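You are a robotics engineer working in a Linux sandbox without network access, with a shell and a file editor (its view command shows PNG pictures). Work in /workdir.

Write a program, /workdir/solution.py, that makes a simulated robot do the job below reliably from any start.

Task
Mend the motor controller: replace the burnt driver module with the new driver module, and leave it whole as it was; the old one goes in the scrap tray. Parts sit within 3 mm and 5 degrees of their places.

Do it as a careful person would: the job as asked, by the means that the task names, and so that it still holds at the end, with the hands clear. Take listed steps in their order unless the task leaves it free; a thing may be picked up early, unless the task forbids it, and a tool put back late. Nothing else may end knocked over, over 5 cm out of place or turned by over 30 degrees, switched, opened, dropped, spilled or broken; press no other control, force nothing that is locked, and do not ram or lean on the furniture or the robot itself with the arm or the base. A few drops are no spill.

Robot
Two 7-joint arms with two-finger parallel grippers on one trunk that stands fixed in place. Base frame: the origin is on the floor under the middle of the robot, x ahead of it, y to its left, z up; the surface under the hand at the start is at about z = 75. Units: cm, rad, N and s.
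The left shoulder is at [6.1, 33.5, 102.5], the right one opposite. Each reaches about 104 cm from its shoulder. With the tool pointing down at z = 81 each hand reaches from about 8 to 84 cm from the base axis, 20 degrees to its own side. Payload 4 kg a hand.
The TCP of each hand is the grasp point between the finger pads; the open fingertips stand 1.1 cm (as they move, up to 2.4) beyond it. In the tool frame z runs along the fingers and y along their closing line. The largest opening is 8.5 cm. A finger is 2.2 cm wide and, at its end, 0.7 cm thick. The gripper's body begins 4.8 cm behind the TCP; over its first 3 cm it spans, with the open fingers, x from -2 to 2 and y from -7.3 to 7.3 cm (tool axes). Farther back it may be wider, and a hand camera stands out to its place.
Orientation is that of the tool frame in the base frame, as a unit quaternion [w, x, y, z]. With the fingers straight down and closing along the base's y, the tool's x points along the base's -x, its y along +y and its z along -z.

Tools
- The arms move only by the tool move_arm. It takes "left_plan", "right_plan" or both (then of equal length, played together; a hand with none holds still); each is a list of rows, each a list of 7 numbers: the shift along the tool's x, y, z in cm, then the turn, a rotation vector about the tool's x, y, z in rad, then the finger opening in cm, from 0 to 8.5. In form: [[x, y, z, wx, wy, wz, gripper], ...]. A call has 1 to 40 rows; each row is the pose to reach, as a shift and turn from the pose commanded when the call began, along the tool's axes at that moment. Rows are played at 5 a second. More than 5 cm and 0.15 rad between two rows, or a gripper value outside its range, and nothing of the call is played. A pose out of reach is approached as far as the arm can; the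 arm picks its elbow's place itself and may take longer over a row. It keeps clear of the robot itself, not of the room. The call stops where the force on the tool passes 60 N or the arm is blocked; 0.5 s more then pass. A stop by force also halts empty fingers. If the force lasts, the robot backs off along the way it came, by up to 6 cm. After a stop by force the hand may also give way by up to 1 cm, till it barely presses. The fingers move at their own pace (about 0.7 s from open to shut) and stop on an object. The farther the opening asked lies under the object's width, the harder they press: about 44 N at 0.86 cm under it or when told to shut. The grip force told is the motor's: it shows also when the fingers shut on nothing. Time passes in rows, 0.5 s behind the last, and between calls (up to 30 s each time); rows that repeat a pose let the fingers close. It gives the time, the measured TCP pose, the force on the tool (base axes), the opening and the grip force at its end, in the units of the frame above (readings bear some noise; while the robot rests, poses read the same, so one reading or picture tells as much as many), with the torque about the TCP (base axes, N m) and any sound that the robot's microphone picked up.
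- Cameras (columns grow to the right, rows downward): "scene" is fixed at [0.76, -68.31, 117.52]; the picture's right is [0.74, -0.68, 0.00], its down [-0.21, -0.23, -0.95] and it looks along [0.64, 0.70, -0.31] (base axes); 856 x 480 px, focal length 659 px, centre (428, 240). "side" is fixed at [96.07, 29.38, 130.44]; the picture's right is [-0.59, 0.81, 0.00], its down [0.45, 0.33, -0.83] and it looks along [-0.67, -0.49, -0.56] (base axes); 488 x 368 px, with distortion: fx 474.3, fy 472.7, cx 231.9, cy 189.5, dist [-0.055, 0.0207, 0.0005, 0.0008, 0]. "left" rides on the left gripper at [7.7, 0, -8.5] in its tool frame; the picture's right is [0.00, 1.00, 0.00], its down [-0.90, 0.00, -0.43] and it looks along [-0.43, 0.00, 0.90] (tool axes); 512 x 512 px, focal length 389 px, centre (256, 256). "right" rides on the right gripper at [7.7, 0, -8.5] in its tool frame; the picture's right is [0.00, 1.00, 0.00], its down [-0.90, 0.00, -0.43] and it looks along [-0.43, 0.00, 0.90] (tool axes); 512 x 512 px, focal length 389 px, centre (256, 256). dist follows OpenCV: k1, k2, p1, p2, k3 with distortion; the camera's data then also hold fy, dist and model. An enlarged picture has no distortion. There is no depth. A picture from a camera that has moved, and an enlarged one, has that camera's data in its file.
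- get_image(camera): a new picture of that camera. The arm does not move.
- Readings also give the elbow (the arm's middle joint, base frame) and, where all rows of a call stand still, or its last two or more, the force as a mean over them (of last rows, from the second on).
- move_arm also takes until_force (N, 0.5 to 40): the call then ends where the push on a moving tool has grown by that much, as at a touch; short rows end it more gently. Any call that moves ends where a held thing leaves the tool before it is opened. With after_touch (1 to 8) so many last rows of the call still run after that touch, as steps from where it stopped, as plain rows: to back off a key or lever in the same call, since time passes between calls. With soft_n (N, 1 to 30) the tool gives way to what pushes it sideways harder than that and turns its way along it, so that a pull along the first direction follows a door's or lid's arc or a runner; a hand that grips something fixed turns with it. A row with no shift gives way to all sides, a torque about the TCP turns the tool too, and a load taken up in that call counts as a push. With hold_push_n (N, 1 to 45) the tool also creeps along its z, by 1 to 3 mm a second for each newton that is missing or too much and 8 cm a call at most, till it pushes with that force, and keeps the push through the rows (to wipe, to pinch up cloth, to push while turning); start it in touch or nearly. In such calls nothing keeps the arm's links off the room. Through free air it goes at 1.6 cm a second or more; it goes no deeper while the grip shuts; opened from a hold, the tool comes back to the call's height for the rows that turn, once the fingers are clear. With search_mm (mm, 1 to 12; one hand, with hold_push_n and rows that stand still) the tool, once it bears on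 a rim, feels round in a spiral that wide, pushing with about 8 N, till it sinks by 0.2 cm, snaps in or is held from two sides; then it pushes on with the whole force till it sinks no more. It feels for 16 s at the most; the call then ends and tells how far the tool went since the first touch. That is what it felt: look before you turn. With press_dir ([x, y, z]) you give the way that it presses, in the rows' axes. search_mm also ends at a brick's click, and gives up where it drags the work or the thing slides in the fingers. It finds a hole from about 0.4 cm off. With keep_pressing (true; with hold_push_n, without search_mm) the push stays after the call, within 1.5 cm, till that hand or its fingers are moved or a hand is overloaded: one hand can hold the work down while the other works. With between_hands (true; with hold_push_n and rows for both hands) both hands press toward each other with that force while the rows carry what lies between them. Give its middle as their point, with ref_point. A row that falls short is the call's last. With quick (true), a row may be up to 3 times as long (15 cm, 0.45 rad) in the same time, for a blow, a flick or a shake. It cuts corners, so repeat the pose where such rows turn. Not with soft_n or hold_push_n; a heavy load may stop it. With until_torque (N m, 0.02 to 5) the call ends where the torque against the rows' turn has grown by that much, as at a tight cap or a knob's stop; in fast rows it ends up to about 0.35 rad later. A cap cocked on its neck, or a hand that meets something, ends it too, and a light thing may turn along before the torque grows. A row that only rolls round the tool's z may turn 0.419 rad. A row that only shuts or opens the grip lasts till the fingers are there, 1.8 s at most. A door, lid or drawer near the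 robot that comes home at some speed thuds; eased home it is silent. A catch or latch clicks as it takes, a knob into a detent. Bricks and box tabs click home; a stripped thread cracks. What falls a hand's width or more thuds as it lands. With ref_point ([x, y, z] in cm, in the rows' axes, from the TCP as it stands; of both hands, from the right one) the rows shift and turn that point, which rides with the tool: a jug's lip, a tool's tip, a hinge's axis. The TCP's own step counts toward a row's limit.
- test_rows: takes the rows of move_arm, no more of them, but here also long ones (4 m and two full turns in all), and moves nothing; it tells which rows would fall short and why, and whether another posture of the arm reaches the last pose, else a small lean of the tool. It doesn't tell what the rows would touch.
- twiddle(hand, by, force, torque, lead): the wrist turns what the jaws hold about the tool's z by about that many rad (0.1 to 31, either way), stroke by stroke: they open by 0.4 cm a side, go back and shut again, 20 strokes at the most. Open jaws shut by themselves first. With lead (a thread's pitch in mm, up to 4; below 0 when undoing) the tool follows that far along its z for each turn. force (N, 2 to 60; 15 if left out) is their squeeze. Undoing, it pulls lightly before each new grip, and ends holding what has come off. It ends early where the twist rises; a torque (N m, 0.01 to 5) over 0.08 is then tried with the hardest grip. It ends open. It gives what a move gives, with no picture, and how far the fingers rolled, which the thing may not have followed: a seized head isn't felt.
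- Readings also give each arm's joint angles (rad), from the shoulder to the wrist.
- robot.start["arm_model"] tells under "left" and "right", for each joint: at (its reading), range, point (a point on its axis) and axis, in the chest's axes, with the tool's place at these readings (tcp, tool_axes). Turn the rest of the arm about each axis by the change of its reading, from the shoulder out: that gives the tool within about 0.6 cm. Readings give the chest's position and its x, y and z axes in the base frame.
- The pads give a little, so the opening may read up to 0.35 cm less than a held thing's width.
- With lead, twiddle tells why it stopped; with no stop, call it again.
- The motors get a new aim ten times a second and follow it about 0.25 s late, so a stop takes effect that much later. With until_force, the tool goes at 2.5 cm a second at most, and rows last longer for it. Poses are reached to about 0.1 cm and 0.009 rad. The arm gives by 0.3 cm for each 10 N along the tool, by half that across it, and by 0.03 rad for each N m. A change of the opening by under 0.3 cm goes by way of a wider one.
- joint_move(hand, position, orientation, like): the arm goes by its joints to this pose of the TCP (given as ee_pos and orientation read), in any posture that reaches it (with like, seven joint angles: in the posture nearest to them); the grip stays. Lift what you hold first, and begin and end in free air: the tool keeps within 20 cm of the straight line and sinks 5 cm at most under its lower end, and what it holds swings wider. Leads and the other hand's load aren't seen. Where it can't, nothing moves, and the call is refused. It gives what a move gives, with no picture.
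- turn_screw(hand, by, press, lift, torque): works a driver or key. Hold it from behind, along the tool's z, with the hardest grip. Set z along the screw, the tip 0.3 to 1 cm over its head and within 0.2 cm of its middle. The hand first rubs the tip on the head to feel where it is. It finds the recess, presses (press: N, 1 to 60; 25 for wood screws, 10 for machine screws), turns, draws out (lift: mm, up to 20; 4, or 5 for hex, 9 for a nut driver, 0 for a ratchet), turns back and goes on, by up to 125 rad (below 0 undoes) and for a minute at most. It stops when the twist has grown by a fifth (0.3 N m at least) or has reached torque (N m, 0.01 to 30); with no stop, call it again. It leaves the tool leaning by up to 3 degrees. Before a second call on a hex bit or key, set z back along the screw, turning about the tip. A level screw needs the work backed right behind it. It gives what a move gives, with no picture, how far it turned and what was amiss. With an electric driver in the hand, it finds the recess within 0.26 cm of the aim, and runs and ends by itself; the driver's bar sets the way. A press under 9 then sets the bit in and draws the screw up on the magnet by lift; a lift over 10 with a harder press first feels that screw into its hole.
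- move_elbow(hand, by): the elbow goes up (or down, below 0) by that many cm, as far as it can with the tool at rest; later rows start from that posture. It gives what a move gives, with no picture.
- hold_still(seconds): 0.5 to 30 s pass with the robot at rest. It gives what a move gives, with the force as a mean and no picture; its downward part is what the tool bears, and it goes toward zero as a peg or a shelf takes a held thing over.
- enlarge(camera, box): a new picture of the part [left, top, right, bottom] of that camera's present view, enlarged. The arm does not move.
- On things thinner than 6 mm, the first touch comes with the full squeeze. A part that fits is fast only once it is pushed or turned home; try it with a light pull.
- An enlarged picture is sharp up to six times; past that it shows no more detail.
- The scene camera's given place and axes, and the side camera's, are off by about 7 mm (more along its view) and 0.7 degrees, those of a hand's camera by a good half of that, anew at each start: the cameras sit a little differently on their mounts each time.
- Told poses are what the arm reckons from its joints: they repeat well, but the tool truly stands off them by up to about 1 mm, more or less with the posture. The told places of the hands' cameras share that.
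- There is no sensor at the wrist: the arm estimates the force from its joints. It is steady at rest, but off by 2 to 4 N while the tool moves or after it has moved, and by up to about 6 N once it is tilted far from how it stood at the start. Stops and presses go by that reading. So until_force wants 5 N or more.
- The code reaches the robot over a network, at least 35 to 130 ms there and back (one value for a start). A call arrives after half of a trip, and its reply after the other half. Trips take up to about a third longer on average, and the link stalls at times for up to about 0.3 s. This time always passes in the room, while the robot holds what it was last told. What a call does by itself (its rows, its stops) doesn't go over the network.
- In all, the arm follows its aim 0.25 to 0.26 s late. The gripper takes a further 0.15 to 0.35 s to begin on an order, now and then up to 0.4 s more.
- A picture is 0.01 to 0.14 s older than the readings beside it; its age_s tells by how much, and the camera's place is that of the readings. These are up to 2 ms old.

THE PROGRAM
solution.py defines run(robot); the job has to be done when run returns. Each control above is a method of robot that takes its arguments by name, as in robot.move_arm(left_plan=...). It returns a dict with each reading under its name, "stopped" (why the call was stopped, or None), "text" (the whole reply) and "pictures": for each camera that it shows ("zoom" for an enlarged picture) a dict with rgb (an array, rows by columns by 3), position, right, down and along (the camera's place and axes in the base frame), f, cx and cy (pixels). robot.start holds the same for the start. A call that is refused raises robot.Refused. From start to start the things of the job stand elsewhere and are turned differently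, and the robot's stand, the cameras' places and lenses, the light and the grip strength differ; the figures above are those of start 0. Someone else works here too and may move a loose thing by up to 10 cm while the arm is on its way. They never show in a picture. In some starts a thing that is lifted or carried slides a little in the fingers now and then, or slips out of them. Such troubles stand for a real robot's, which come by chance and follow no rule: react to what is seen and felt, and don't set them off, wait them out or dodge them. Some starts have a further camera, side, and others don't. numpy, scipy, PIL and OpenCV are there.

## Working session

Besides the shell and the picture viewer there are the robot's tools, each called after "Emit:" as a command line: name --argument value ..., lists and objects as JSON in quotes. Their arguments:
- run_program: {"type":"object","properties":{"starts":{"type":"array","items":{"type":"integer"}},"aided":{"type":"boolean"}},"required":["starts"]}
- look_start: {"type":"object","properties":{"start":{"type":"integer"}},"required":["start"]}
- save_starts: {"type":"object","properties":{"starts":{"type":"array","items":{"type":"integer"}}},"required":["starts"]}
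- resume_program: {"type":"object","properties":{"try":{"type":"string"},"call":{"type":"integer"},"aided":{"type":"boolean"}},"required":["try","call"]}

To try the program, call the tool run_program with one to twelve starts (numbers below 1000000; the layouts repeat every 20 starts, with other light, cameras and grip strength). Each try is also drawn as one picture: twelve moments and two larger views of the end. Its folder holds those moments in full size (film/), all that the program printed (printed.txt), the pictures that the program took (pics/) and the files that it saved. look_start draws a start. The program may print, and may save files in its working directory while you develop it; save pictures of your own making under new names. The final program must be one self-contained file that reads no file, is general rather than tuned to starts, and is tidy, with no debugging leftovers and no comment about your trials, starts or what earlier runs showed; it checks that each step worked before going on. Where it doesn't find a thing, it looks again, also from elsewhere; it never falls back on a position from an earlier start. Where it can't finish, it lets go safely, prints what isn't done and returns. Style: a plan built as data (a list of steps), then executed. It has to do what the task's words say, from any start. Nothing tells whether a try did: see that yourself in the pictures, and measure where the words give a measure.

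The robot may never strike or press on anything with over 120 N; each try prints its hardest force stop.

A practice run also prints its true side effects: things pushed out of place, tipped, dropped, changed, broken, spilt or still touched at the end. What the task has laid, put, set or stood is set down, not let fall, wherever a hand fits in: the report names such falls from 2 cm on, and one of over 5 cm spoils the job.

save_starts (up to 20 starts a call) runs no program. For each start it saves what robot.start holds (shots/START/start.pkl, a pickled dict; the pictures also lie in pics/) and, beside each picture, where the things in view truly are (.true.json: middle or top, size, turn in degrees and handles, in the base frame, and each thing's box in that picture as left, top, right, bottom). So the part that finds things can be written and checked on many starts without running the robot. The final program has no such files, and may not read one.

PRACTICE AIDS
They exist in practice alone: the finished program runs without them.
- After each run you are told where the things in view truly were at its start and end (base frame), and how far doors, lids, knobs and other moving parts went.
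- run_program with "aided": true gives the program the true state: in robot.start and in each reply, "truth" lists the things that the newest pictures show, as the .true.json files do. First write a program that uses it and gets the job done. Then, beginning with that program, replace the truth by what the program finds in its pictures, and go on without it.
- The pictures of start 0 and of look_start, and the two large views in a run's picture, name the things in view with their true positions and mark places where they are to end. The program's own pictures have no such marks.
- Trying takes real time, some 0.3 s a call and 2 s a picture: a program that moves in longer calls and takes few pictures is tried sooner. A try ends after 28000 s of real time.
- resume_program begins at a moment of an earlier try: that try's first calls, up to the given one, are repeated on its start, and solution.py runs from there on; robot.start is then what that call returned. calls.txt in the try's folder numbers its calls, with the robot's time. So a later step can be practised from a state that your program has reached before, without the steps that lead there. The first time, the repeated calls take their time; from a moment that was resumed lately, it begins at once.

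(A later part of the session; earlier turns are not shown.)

View /tmp/ends.png

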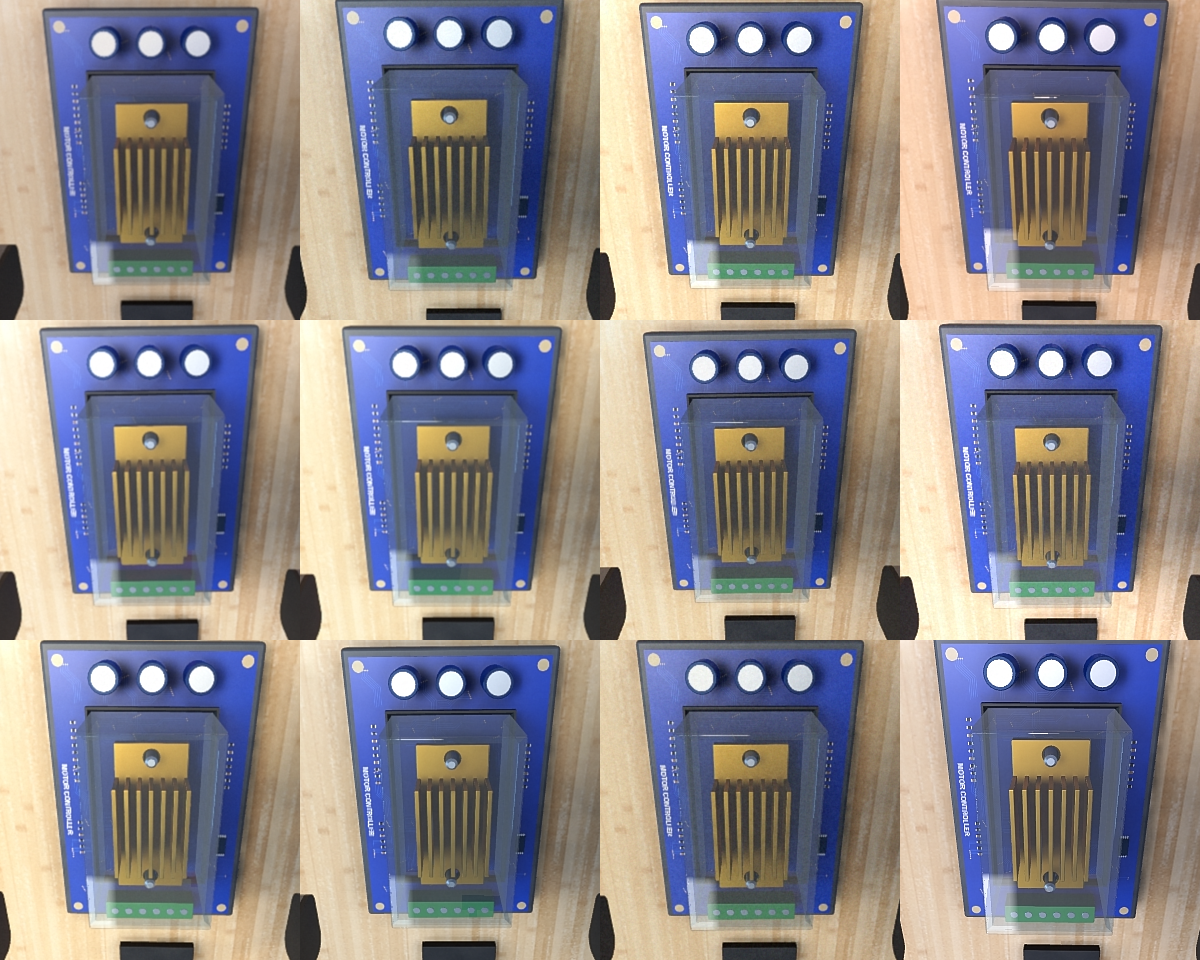

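Emit:
run_program --starts '[322,323,324,325,326,327,328,329,343,347,352,355]'

```text
start 322: the program ran to its end; ended at 324 s after 203 calls; force stops 0; side effects: none; picture: runs/035_start322/film.png
truly, at the start (base frame, cm): heat sink middle [61.5, 3.5, 79.7], turned -90.0 degrees; new driver module middle [55.8, -20.7, 75.9], turned 154.0 degrees; clear guard middle [61.5, 3.5, 79.1], turned -90.0 degrees; burnt driver module middle [61.5, 3.5, 77.8], turned -90.0 degrees; scrap top [61.8, 21.0, 75.4], turned -105.0 degrees; scrap tray middle [61.8, 21.0, 76.0], turned -105.0 degrees; module pad middle [62.0, -10.0, 75.3], turned -90.0 degrees; motor controller middle [61.5, 3.5, 77.5], turned -90.0 degrees; solder wire dispenser middle [73.5, -37.8, 75.8], turned 2.0 degrees; magnifying glass middle [82.0, 25.0, 75.9], turned -160.0 degrees; controller board middle [82.0, -25.0, 75.8], turned -83.0 degrees
truly, at the end (base frame, cm): heat sink middle [61.4, 3.5, 79.7], turned -90.0 degrees; new driver module middle [61.4, 3.6, 77.8], turned -90.0 degrees; clear guard middle [61.4, 3.5, 79.1], turned -90.0 degrees; burnt driver module middle [61.7, 20.6, 76.3], turned -90.0 degrees; scrap top [61.8, 21.0, 75.4], turned -105.0 degrees; scrap tray middle [61.8, 21.0, 76.0], turned -105.0 degrees
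truly, parts that move: fume extractor switch turns from -12 (shut) to 12 (open) degrees: -12 at the start, -12 to -12 on the way, -12 at the end
Done: the clear guard aside on the bench.
Done: the heat sink aside on the bench.
Done: the burnt driver module into the scrap tray.
Done: the new driver module onto its seat.
Trying again: the heat sink is no longer between the fingers.
Done: the heat sink onto its seat.
Done: the clear guard onto its seat.

start 323: the program ran to its end; ended at 265 s after 178 calls; force stops 0; side effects: none; picture: runs/035_start323/film.png
truly, at the start (base frame, cm): heat sink middle [56.5, 8.5, 79.7], turned -90.0 degrees; new driver module middle [43.9, 2.3, 75.9], turned -1.0 degrees; clear guard middle [56.5, 8.5, 79.1], turned -90.0 degrees; burnt driver module middle [56.5, 8.5, 77.8], turned -90.0 degrees; scrap top [54.6, 22.9, 75.4], turned -80.0 degrees; module pad middle [57.0, -5.0, 75.3], turned -90.0 degrees; scrap tray middle [54.6, 22.9, 76.0], turned -80.0 degrees; motor controller middle [56.5, 8.5, 77.5], turned -90.0 degrees; controller board middle [77.0, -20.0, 75.8], turned -83.0 degrees; cross screwdriver middle [79.0, -1.5, 76.5], turned -175.0 degrees; solder wire dispenser middle [68.5, -32.8, 75.8], turned 2.0 degrees; magnifying glass middle [77.0, 30.0, 75.9], turned -160.0 degrees; antistatic brush middle [87.2, -9.0, 75.6], turned -172.0 degrees; sensor board middle [77.0, -33.0, 75.6], turned -96.0 degrees
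truly, at the end (base frame, cm): heat sink middle [56.4, 8.6, 79.7], turned -90.0 degrees; new driver module middle [56.4, 8.5, 77.8], turned -90.0 degrees; clear guard middle [56.4, 8.5, 79.1], turned -90.0 degrees; burnt driver module middle [54.6, 22.9, 76.3], turned -90.0 degrees; scrap top [54.6, 22.9, 75.4], turned -80.0 degrees; scrap tray middle [54.6, 22.9, 76.0], turned -80.0 degrees; solder wire dispenser middle [68.5, -32.8, 75.8], turned 2.0 degrees
Done: the clear guard aside on the bench.
Done: the heat sink aside on the bench.
Done: the burnt driver module into the scrap tray.
Done: the new driver module onto its seat.
Done: the heat sink onto its seat.
Done: the clear guard onto its seat.

start 324: the program ran to its end; ended at 239 s after 167 calls; force stops 0; side effects: none; picture: runs/035_start324/film.png
truly, at the start (base frame, cm): heat sink middle [46.5, -1.5, 79.7], turned -90.0 degrees; new driver module middle [33.2, -8.5, 75.9], turned 121.0 degrees; clear guard middle [46.5, -1.5, 79.1], turned -90.0 degrees; burnt driver module middle [46.5, -1.5, 77.8], turned -90.0 degrees; scrap top [38.1, 13.9, 75.4], turned -116.0 degrees; scrap tray middle [38.1, 13.9, 76.0], turned -116.0 degrees; magnifying glass middle [67.0, 20.0, 75.9], turned -160.0 degrees; module pad middle [47.0, -15.0, 75.3], turned -90.0 degrees; motor controller middle [46.5, -1.5, 77.5], turned -90.0 degrees; debug plug middle [61.0, 47.0, 76.2], turned -90.0 degrees; black needle probe middle [60.9, 53.6, 78.3], turned -90.0 degrees; knurled nut middle [67.0, 47.0, 75.7], turned -90.0 degrees; cross screwdriver middle [69.0, -11.5, 76.5], turned -175.0 degrees; controller board middle [67.0, -30.0, 75.8], turned -83.0 degrees
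truly, at the end (base frame, cm): heat sink middle [46.3, -1.8, 79.7], turned -90.0 degrees; new driver module middle [46.3, -1.7, 77.8], turned -90.0 degrees; clear guard middle [46.3, -1.7, 79.1], turned -90.0 degrees; burnt driver module middle [38.1, 13.9, 76.3], turned -90.0 degrees; scrap top [38.1, 13.9, 75.4], turned -116.0 degrees; solder wire dispenser middle [58.5, -42.8, 75.8], turned 2.0 degrees; black needle probe middle [60.9, 53.6, 78.3], turned -90.0 degrees; debug plug middle [61.0, 47.0, 76.2], turned -90.0 degrees; scrap tray middle [38.1, 13.9, 76.0], turned -116.0 degrees; module pad middle [47.0, -15.0, 75.3], turned -90.0 degrees; knurled nut middle [67.0, 47.0, 75.7], turned -90.0 degrees; probe holder middle [63.0, 59.0, 76.9], turned -90.0 degrees; sensor board middle [67.0, -43.0, 75.6], turned -96.0 degrees; controller board middle [67.0, -30.0, 75.8], turned -83.0 degrees; magnifying glass middle [67.0, 20.0, 75.9], turned -160.0 degrees
Done: the clear guard aside on the bench.
Done: the heat sink aside on the bench.
Done: the burnt driver module into the scrap tray.
Done: the new driver module onto its seat.
Done: the heat sink onto its seat.
Done: the clear guard onto its seat.

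start 325: the program ran to its end; ended at 234 s after 167 calls; force stops 0; side effects: none; picture: runs/035_start325/film.png
truly, at the start (base frame, cm): heat sink middle [51.5, -1.5, 79.7], turned -90.0 degrees; new driver module middle [40.6, -9.8, 75.9], turned -106.0 degrees; clear guard middle [51.5, -1.5, 79.1], turned -90.0 degrees; burnt driver module middle [51.5, -1.5, 77.8], turned -90.0 degrees; scrap top [46.3, 14.3, 75.4], turned -115.0 degrees; scrap tray middle [46.3, 14.3, 76.0], turned -115.0 degrees; module pad middle [52.0, -15.0, 75.3], turned -90.0 degrees; motor controller middle [51.5, -1.5, 77.5], turned -90.0 degrees; magnifying glass middle [72.0, 20.0, 75.9], turned -160.0 degrees
truly, at the end (base frame, cm): heat sink middle [51.5, -1.6, 79.7], turned -90.0 degrees; new driver module middle [51.4, -1.6, 77.8], turned -90.0 degrees; clear guard middle [51.4, -1.6, 79.1], turned -90.0 degrees; burnt driver module middle [46.2, 14.3, 76.3], turned -90.0 degrees; scrap top [46.3, 14.3, 75.4], turned -115.0 degrees; solder wire dispenser middle [63.5, -42.8, 75.8], turned 2.0 degrees; scrap tray middle [46.3, 14.3, 76.0], turned -115.0 degrees; debug plug middle [66.0, 47.0, 76.2], turned -90.0 degrees; module pad middle [52.0, -15.0, 75.3], turned -90.0 degrees
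Done: the clear guard aside on the bench.
Done: the heat sink aside on the bench.
Done: the burnt driver module into the scrap tray.
Done: the new driver module onto its seat.
Done: the heat sink onto its seat.
Done: the clear guard onto its seat.

start 326: the program ran to its end; ended at 306 s after 188 calls; force stops 0; side effects: none; picture: runs/035_start326/film.png
truly, at the start (base frame, cm): heat sink middle [56.5, -1.5, 79.7], turned -90.0 degrees; new driver module middle [45.0, -13.4, 76.3], turned -58.0 degrees; clear guard middle [56.5, -1.5, 79.1], turned -90.0 degrees; burnt driver module middle [56.5, -1.5, 77.8], turned -90.0 degrees; scrap top [53.1, 15.6, 75.4], turned -85.0 degrees; scrap tray middle [53.1, 15.6, 76.0], turned -85.0 degrees; module pad middle [45.2, -10.3, 75.3], turned -93.0 degrees; magnifying glass middle [77.0, 20.0, 75.9], turned -160.0 degrees; motor controller middle [56.5, -1.5, 77.5], turned -90.0 degrees
truly, at the end (base frame, cm): heat sink middle [56.4, -1.4, 79.7], turned -90.0 degrees; new driver module middle [56.4, -1.4, 77.8], turned -89.0 degrees; clear guard middle [56.4, -1.5, 79.1], turned -90.0 degrees; burnt driver module middle [53.1, 15.6, 76.3], turned -90.0 degrees; scrap top [53.1, 15.6, 75.4], turned -85.0 degrees; scrap tray middle [53.1, 15.6, 76.0], turned -85.0 degrees; module pad middle [45.2, -10.3, 75.3], turned -93.0 degrees; solder wire dispenser middle [68.5, -42.8, 75.8], turned 2.0 degrees
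truly, parts that move: extractor rotor turns from 0 (shut) to 360 (open) degrees: 0 at the start, 0 to 0 on the way, 0 at the end; fume extractor switch turns from -12 (shut) to 12 (open) degrees: -12 at the start, -12 to -12 on the way, -12 at the end
Done: the clear guard aside on the bench.
Done: the heat sink aside on the bench.
Done: the burnt driver module into the scrap tray.
Done: the new driver module onto its seat.
Done: the heat sink onto its seat.
Done: the clear guard onto its seat.

start 327: the program ran to its end; ended at 246 s after 165 calls; force stops 0; side effects: none; picture: runs/035_start327/film.png
truly, at the start (base frame, cm): heat sink middle [51.5, -11.5, 79.7], turned -90.0 degrees; new driver module middle [69.8, -15.2, 75.9], turned -8.0 degrees; clear guard middle [51.5, -11.5, 79.1], turned -90.0 degrees; burnt driver module middle [51.5, -11.5, 77.8], turned -90.0 degrees; scrap top [46.8, 3.5, 75.4], turned -83.0 degrees; module pad middle [52.0, -25.0, 75.3], turned -90.0 degrees; motor controller middle [51.5, -11.5, 77.5], turned -90.0 degrees; scrap tray middle [46.8, 3.5, 76.0], turned -83.0 degrees; controller board middle [72.0, -40.0, 75.8], turned -83.0 degrees; cross screwdriver middle [74.0, -21.5, 76.5], turned -175.0 degrees; magnifying glass middle [72.0, 10.0, 75.9], turned -160.0 degrees; solder wire dispenser middle [63.5, -52.8, 75.8], turned 2.0 degrees
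truly, at the end (base frame, cm): heat sink middle [51.5, -11.5, 79.7], turned -90.0 degrees; new driver module middle [51.5, -11.5, 77.8], turned -90.0 degrees; clear guard middle [51.5, -11.5, 79.1], turned -90.0 degrees; burnt driver module middle [46.9, 3.6, 76.3], turned -90.0 degrees; scrap top [46.8, 3.5, 75.4], turned -83.0 degrees; module pad middle [52.0, -25.0, 75.3], turned -90.0 degrees; black needle probe middle [65.9, 43.6, 78.3], turned -90.0 degrees; yellow needle probe middle [65.9, 47.2, 78.3], turned -90.0 degrees; debug plug middle [66.0, 37.0, 76.2], turned -90.0 degrees; green needle probe middle [70.1, 43.6, 78.3], turned -90.0 degrees; solder wire dispenser middle [63.5, -52.8, 75.8], turned 2.0 degrees; probe holder middle [68.0, 49.0, 76.9], turned -90.0 degrees; motor controller middle [51.5, -11.5, 77.5], turned -90.0 degrees; knurled nut middle [72.0, 37.0, 75.7], turned -90.0 degrees
Done: the clear guard aside on the bench.
Done: the heat sink aside on the bench.
Done: the burnt driver module into the scrap tray.
Done: the new driver module onto its seat.
Done: the heat sink onto its seat.
Done: the clear guard onto its seat.

start 328: the program ran to its end; ended at 252 s after 165 calls; force stops 0; side effects: none; picture: runs/035_start328/film.png
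truly, at the start (base frame, cm): heat sink middle [56.5, -11.5, 79.7], turned -90.0 degrees; new driver module middle [65.0, -28.2, 75.9], turned -105.0 degrees; clear guard middle [56.5, -11.5, 79.1], turned -90.0 degrees; burnt driver module middle [56.5, -11.5, 77.8], turned -90.0 degrees; scrap top [50.0, 2.6, 75.4], turned -98.0 degrees; scrap tray middle [50.0, 2.6, 76.0], turned -98.0 degrees; module pad middle [57.0, -25.0, 75.3], turned -90.0 degrees; motor controller middle [56.5, -11.5, 77.5], turned -90.0 degrees; magnifying glass middle [77.0, 10.0, 75.9], turned -160.0 degrees
truly, at the end (base frame, cm): heat sink middle [56.3, -11.5, 79.7], turned -90.0 degrees; new driver module middle [56.3, -11.6, 77.8], turned -90.0 degrees; clear guard middle [56.3, -11.6, 79.1], turned -90.0 degrees; burnt driver module middle [49.9, 2.6, 76.3], turned -90.0 degrees; scrap top [50.0, 2.6, 75.4], turned -98.0 degrees; module pad middle [57.0, -25.0, 75.3], turned -90.0 degrees; black needle probe middle [70.9, 43.6, 78.3], turned -90.0 degrees; yellow needle probe middle [70.9, 47.2, 78.3], turned -90.0 degrees; red needle probe middle [70.9, 50.8, 78.3], turned -90.0 degrees; debug plug middle [71.0, 37.0, 76.2], turned -90.0 degrees; white needle probe middle [70.9, 54.4, 78.3], turned -90.0 degrees; motor controller middle [56.3, -11.6, 77.5], turned -90.0 degrees
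Done: the clear guard aside on the bench.
Done: the heat sink aside on the bench.
Done: the burnt driver module into the scrap tray.
Done: the new driver module onto its seat.
Done: the heat sink onto its seat.
Done: the clear guard onto its seat.

start 329: the program ran to its end; ended at 354 s after 211 calls; force stops 0; side effects: none; picture: runs/035_start329/film.png
truly, at the start (base frame, cm): heat sink middle [61.5, -1.5, 79.7], turned -90.0 degrees; new driver module middle [59.6, -16.7, 76.2], turned 75.0 degrees; clear guard middle [61.5, -1.5, 79.1], turned -90.0 degrees; burnt driver module middle [61.5, -1.5, 77.8], turned -90.0 degrees; scrap top [58.3, 17.7, 75.4], turned -70.0 degrees; module pad middle [63.3, -16.7, 75.3], turned -83.0 degrees; motor controller middle [61.5, -1.5, 77.5], turned -90.0 degrees; scrap tray middle [58.3, 17.7, 76.0], turned -70.0 degrees; solder wire dispenser middle [73.5, -42.8, 75.8], turned 2.0 degrees; controller board middle [82.0, -30.0, 75.8], turned -83.0 degrees; cross screwdriver middle [84.0, -11.5, 76.5], turned -175.0 degrees
truly, at the end (base frame, cm): heat sink middle [61.5, -1.5, 79.7], turned -90.0 degrees; new driver module middle [61.5, -1.5, 77.8], turned -90.0 degrees; clear guard middle [61.5, -1.5, 79.1], turned -90.0 degrees; burnt driver module middle [58.3, 17.7, 76.3], turned -91.0 degrees; scrap top [58.3, 17.7, 75.4], turned -70.0 degrees; scrap tray middle [58.3, 17.7, 76.0], turned -70.0 degrees
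Done: the clear guard aside on the bench.
Done: the heat sink aside on the bench.
Done: the burnt driver module into the scrap tray.
Done: the new driver module onto its seat.
Done: the heat sink onto its seat.
Done: the clear guard onto its seat.

start 343: the program ran to its end; ended at 256 s after 174 calls; force stops 0; side effects: none; picture: runs/035_start343/film.png
truly, at the start (base frame, cm): heat sink middle [56.5, 8.5, 79.7], turned -90.0 degrees; new driver module middle [43.9, 2.3, 75.9], turned -1.0 degrees; clear guard middle [56.5, 8.5, 79.1], turned -90.0 degrees; burnt driver module middle [56.5, 8.5, 77.8], turned -90.0 degrees; scrap top [54.6, 22.9, 75.4], turned -80.0 degrees; scrap tray middle [54.6, 22.9, 76.0], turned -80.0 degrees; module pad middle [57.0, -5.0, 75.3], turned -90.0 degrees; magnifying glass middle [77.0, 30.0, 75.9], turned -160.0 degrees; motor controller middle [56.5, 8.5, 77.5], turned -90.0 degrees; debug plug middle [71.0, 57.0, 76.2], turned -90.0 degrees; knurled nut middle [77.0, 57.0, 75.7], turned -90.0 degrees
truly, at the end (base frame, cm): heat sink middle [56.3, 8.6, 79.7], turned -90.0 degrees; new driver module middle [56.3, 8.5, 77.8], turned -90.0 degrees; clear guard middle [56.3, 8.6, 79.1], turned -90.0 degrees; burnt driver module middle [54.5, 22.9, 76.3], turned -89.0 degrees; scrap top [54.6, 22.9, 75.4], turned -80.0 degrees; scrap tray middle [54.6, 22.9, 76.0], turned -80.0 degrees; solder wire dispenser middle [68.5, -32.8, 75.8], turned 2.0 degrees
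truly, parts that move: extractor rotor turns from 0 (shut) to 360 (open) degrees: 0 at the start, 0 to 0 on the way, 0 at the end
Done: the clear guard aside on the bench.
Done: the heat sink aside on the bench.
Done: the burnt driver module into the scrap tray.
Done: the new driver module onto its seat.
Done: the heat sink onto its seat.
Done: the clear guard onto its seat.

start 347: the program ran to its end; ended at 283 s after 176 calls; force stops 0; side effects: none; picture: runs/035_start347/film.png
truly, at the start (base frame, cm): heat sink middle [51.5, -11.5, 79.7], turned -90.0 degrees; new driver module middle [69.8, -15.2, 75.9], turned -8.0 degrees; clear guard middle [51.5, -11.5, 79.1], turned -90.0 degrees; burnt driver module middle [51.5, -11.5, 77.8], turned -90.0 degrees; scrap top [46.8, 3.5, 75.4], turned -83.0 degrees; module pad middle [52.0, -25.0, 75.3], turned -90.0 degrees; scrap tray middle [46.8, 3.5, 76.0], turned -83.0 degrees; motor controller middle [51.5, -11.5, 77.5], turned -90.0 degrees; magnifying glass middle [72.0, 10.0, 75.9], turned -160.0 degrees; controller board middle [72.0, -40.0, 75.8], turned -83.0 degrees; solder wire dispenser middle [63.5, -52.8, 75.8], turned 2.0 degrees
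truly, at the end (base frame, cm): heat sink middle [51.5, -11.5, 79.7], turned -90.0 degrees; new driver module middle [51.5, -11.5, 77.8], turned -90.0 degrees; clear guard middle [51.5, -11.5, 79.1], turned -90.0 degrees; burnt driver module middle [46.8, 3.9, 76.3], turned -90.0 degrees; scrap top [46.8, 3.6, 75.4], turned -83.0 degrees; module pad middle [52.0, -25.0, 75.3], turned -90.0 degrees; black needle probe middle [65.9, 43.6, 78.3], turned -90.0 degrees; yellow needle probe middle [65.9, 47.2, 78.3], turned -90.0 degrees; red needle probe middle [65.9, 50.8, 78.3], turned -90.0 degrees; debug plug middle [66.0, 37.0, 76.2], turned -90.0 degrees; white needle probe middle [65.9, 54.4, 78.3], turned -90.0 degrees; green needle probe middle [70.1, 43.6, 78.3], turned -90.0 degrees; yellow needle probe middle [70.1, 47.2, 78.3], turned -90.0 degrees; probe holder middle [68.0, 49.0, 76.9], turned -90.0 degrees; solder wire dispenser middle [63.5, -52.8, 75.8], turned 2.0 degrees; red needle probe middle [70.1, 50.8, 78.3], turned -90.0 degrees
Done: the clear guard aside on the bench.
Done: the heat sink aside on the bench.
Done: the burnt driver module into the scrap tray.
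Done: the new driver module onto its seat.
Done: the heat sink onto its seat.
Trying again: the clear guard is no longer between the fingers.
Done: the clear guard onto its seat.

start 352: the program ran to its end; ended at 298 s after 184 calls; force stops 0; side effects: none; picture: runs/035_start352/film.png
truly, at the start (base frame, cm): heat sink middle [46.5, -6.5, 79.7], turned -90.0 degrees; new driver module middle [58.6, -8.5, 75.9], turned -175.0 degrees; clear guard middle [46.5, -6.5, 79.1], turned -90.0 degrees; burnt driver module middle [46.5, -6.5, 77.8], turned -90.0 degrees; scrap top [47.1, 8.7, 75.4], turned -107.0 degrees; scrap tray middle [47.1, 8.7, 76.0], turned -107.0 degrees; magnifying glass middle [67.0, 15.0, 75.9], turned -160.0 degrees; module pad middle [47.0, -20.0, 75.3], turned -90.0 degrees; motor controller middle [46.5, -6.5, 77.5], turned -90.0 degrees; debug plug middle [61.0, 42.0, 76.2], turned -90.0 degrees; controller board middle [67.0, -35.0, 75.8], turned -83.0 degrees; knurled nut middle [67.0, 42.0, 75.7], turned -90.0 degrees; black needle probe middle [60.9, 48.6, 78.3], turned -90.0 degrees; cross screwdriver middle [69.0, -16.5, 76.5], turned -175.0 degrees; green needle probe middle [65.1, 48.6, 78.3], turned -90.0 degrees; knurled nut middle [73.0, 42.0, 75.7], turned -90.0 degrees
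truly, at the end (base frame, cm): heat sink middle [46.5, -6.5, 79.7], turned -90.0 degrees; new driver module middle [46.5, -6.5, 77.8], turned -90.0 degrees; clear guard middle [46.5, -6.5, 79.1], turned -90.0 degrees; burnt driver module middle [47.0, 8.7, 76.3], turned -90.0 degrees; scrap top [47.1, 8.7, 75.4], turned -107.0 degrees; black needle probe middle [60.9, 48.6, 78.3], turned -90.0 degrees; yellow needle probe middle [60.9, 52.2, 78.3], turned -90.0 degrees; module pad middle [47.0, -20.0, 75.3], turned -90.0 degrees; debug plug middle [61.0, 42.0, 76.2], turned -90.0 degrees; solder wire dispenser middle [58.5, -47.8, 75.8], turned 2.0 degrees; green needle probe middle [65.1, 48.6, 78.3], turned -90.0 degrees; probe holder middle [63.0, 54.0, 76.9], turned -90.0 degrees; knurled nut middle [67.0, 42.0, 75.7], turned -90.0 degrees; controller board middle [67.0, -35.0, 75.8], turned -83.0 degrees; sensor board middle [67.0, -48.0, 75.6], turned -96.0 degrees; scrap tray middle [47.1, 8.7, 76.0], turned -107.0 degrees
truly, parts that move: fume extractor switch turns from -12 (shut) to 12 (open) degrees: -12 at the start, -12 to -12 on the way, -12 at the end; extractor rotor turns from 0 (shut) to 360 (open) degrees: 0 at the start, 0 to 0 on the way, 0 at the end
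Done: the clear guard aside on the bench.
Done: the heat sink aside on the bench.
Done: the burnt driver module into the scrap tray.
Trying again: the new driver module is no longer between the fingers.
Done: the new driver module onto its seat.
Done: the heat sink onto its seat.
Done: the clear guard onto its seat.

start 355: the program ran to its end; ended at 295 s after 186 calls; force stops 0; side effects: none; picture: runs/035_start355/film.png
truly, at the start (base frame, cm): heat sink middle [61.5, -6.5, 79.7], turned -90.0 degrees; new driver module middle [70.6, -9.5, 75.9], turned -164.0 degrees; clear guard middle [61.5, -6.5, 79.1], turned -90.0 degrees; burnt driver module middle [61.5, -6.5, 77.8], turned -90.0 degrees; scrap top [57.0, 8.2, 75.4], turned -75.0 degrees; scrap tray middle [57.0, 8.2, 76.0], turned -75.0 degrees; motor controller middle [61.5, -6.5, 77.5], turned -90.0 degrees; module pad middle [62.0, -20.0, 75.3], turned -90.0 degrees; magnifying glass middle [82.0, 15.0, 75.9], turned -160.0 degrees; debug plug middle [76.0, 42.0, 76.2], turned -90.0 degrees
truly, at the end (base frame, cm): heat sink middle [61.5, -6.5, 79.7], turned -90.0 degrees; new driver module middle [61.4, -6.6, 77.8], turned -90.0 degrees; clear guard middle [61.4, -6.5, 79.1], turned -90.0 degrees; burnt driver module middle [57.1, 8.2, 76.3], turned -90.0 degrees; scrap top [57.0, 8.2, 75.4], turned -75.0 degrees; module pad middle [62.0, -20.0, 75.3], turned -90.0 degrees
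Done: the clear guard aside on the bench.
Done: the heat sink aside on the bench.
Done: the burnt driver module into the scrap tray.
Done: the new driver module onto its seat.
Done: the heat sink onto its seat.
Trying again: the clear guard is no longer between the fingers.
Done: the clear guard onto its seat.
```

```bash
cd /workdir && python dev/endcheck.py runs/035_*; cmp solution.py runs/035_start355/solution.py && cmp solution.py runs/034_start310/solution.py && echo same; grep -n -i "start [0-9]\|trial\|debug\|truth\|open(" solution.py
```

```text
035_start322 ctrl 0.97 | heat sink 0.6 mm 0.2 deg (0.89) | clear guard 0.3 mm 0.1 deg (0.67)
035_start323 ctrl 0.92 | heat sink 0.6 mm 0.2 deg (0.85) | clear guard 0.3 mm 0.4 deg (0.65)
035_start324 ctrl 0.92 | heat sink 0.5 mm 0.2 deg (0.87) | clear guard 0.4 mm 0.2 deg (0.72)
035_start325 ctrl 0.97 | heat sink 0.5 mm 0.3 deg (0.90) | clear guard 0.3 mm 0.3 deg (0.65)
035_start326 ctrl 0.95 | heat sink 0.6 mm 0.3 deg (0.89) | clear guard 0.2 mm 0.1 deg (0.64)
035_start327 ctrl 0.98 | heat sink 0.5 mm 0.4 deg (0.90) | clear guard 0.3 mm 0.3 deg (0.74)
035_start328 ctrl 0.97 | heat sink 0.6 mm 0.1 deg (0.88) | clear guard 0.3 mm 0.3 deg (0.72)
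035_start329 ctrl 0.95 | heat sink 0.7 mm 0.1 deg (0.89) | clear guard 0.3 mm 0.5 deg (0.71)
035_start343 ctrl 0.91 | heat sink 0.5 mm 0.2 deg (0.87) | clear guard 0.3 mm 0.0 deg (0.74)
035_start347 ctrl 0.97 | heat sink 0.7 mm 0.4 deg (0.87) | clear guard 0.3 mm 0.3 deg (0.58)
035_start352 ctrl 0.91 | heat sink 0.2 mm 0.1 deg (0.88) | clear guard 0.2 mm 0.2 deg (0.73)
035_start355 ctrl 0.96 | heat sink 0.7 mm 0.0 deg (0.89) | clear guard 0.2 mm 0.2 deg (0.67)
same
525:        def misses(trial):
526:            return np.concatenate([((view.project(apply(place(trial), points)) - found) * normals).sum(1)
```

View /tmp/ends.png

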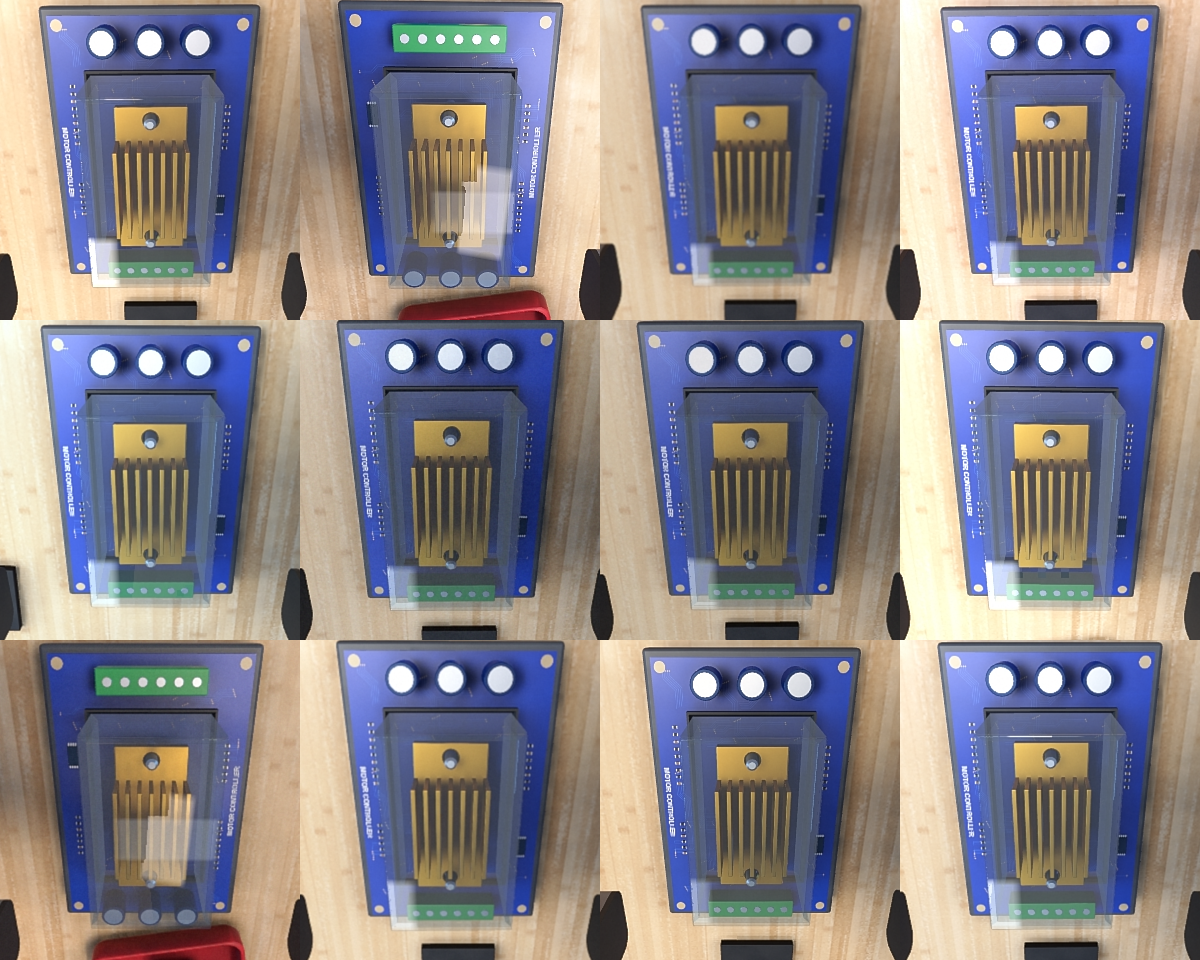

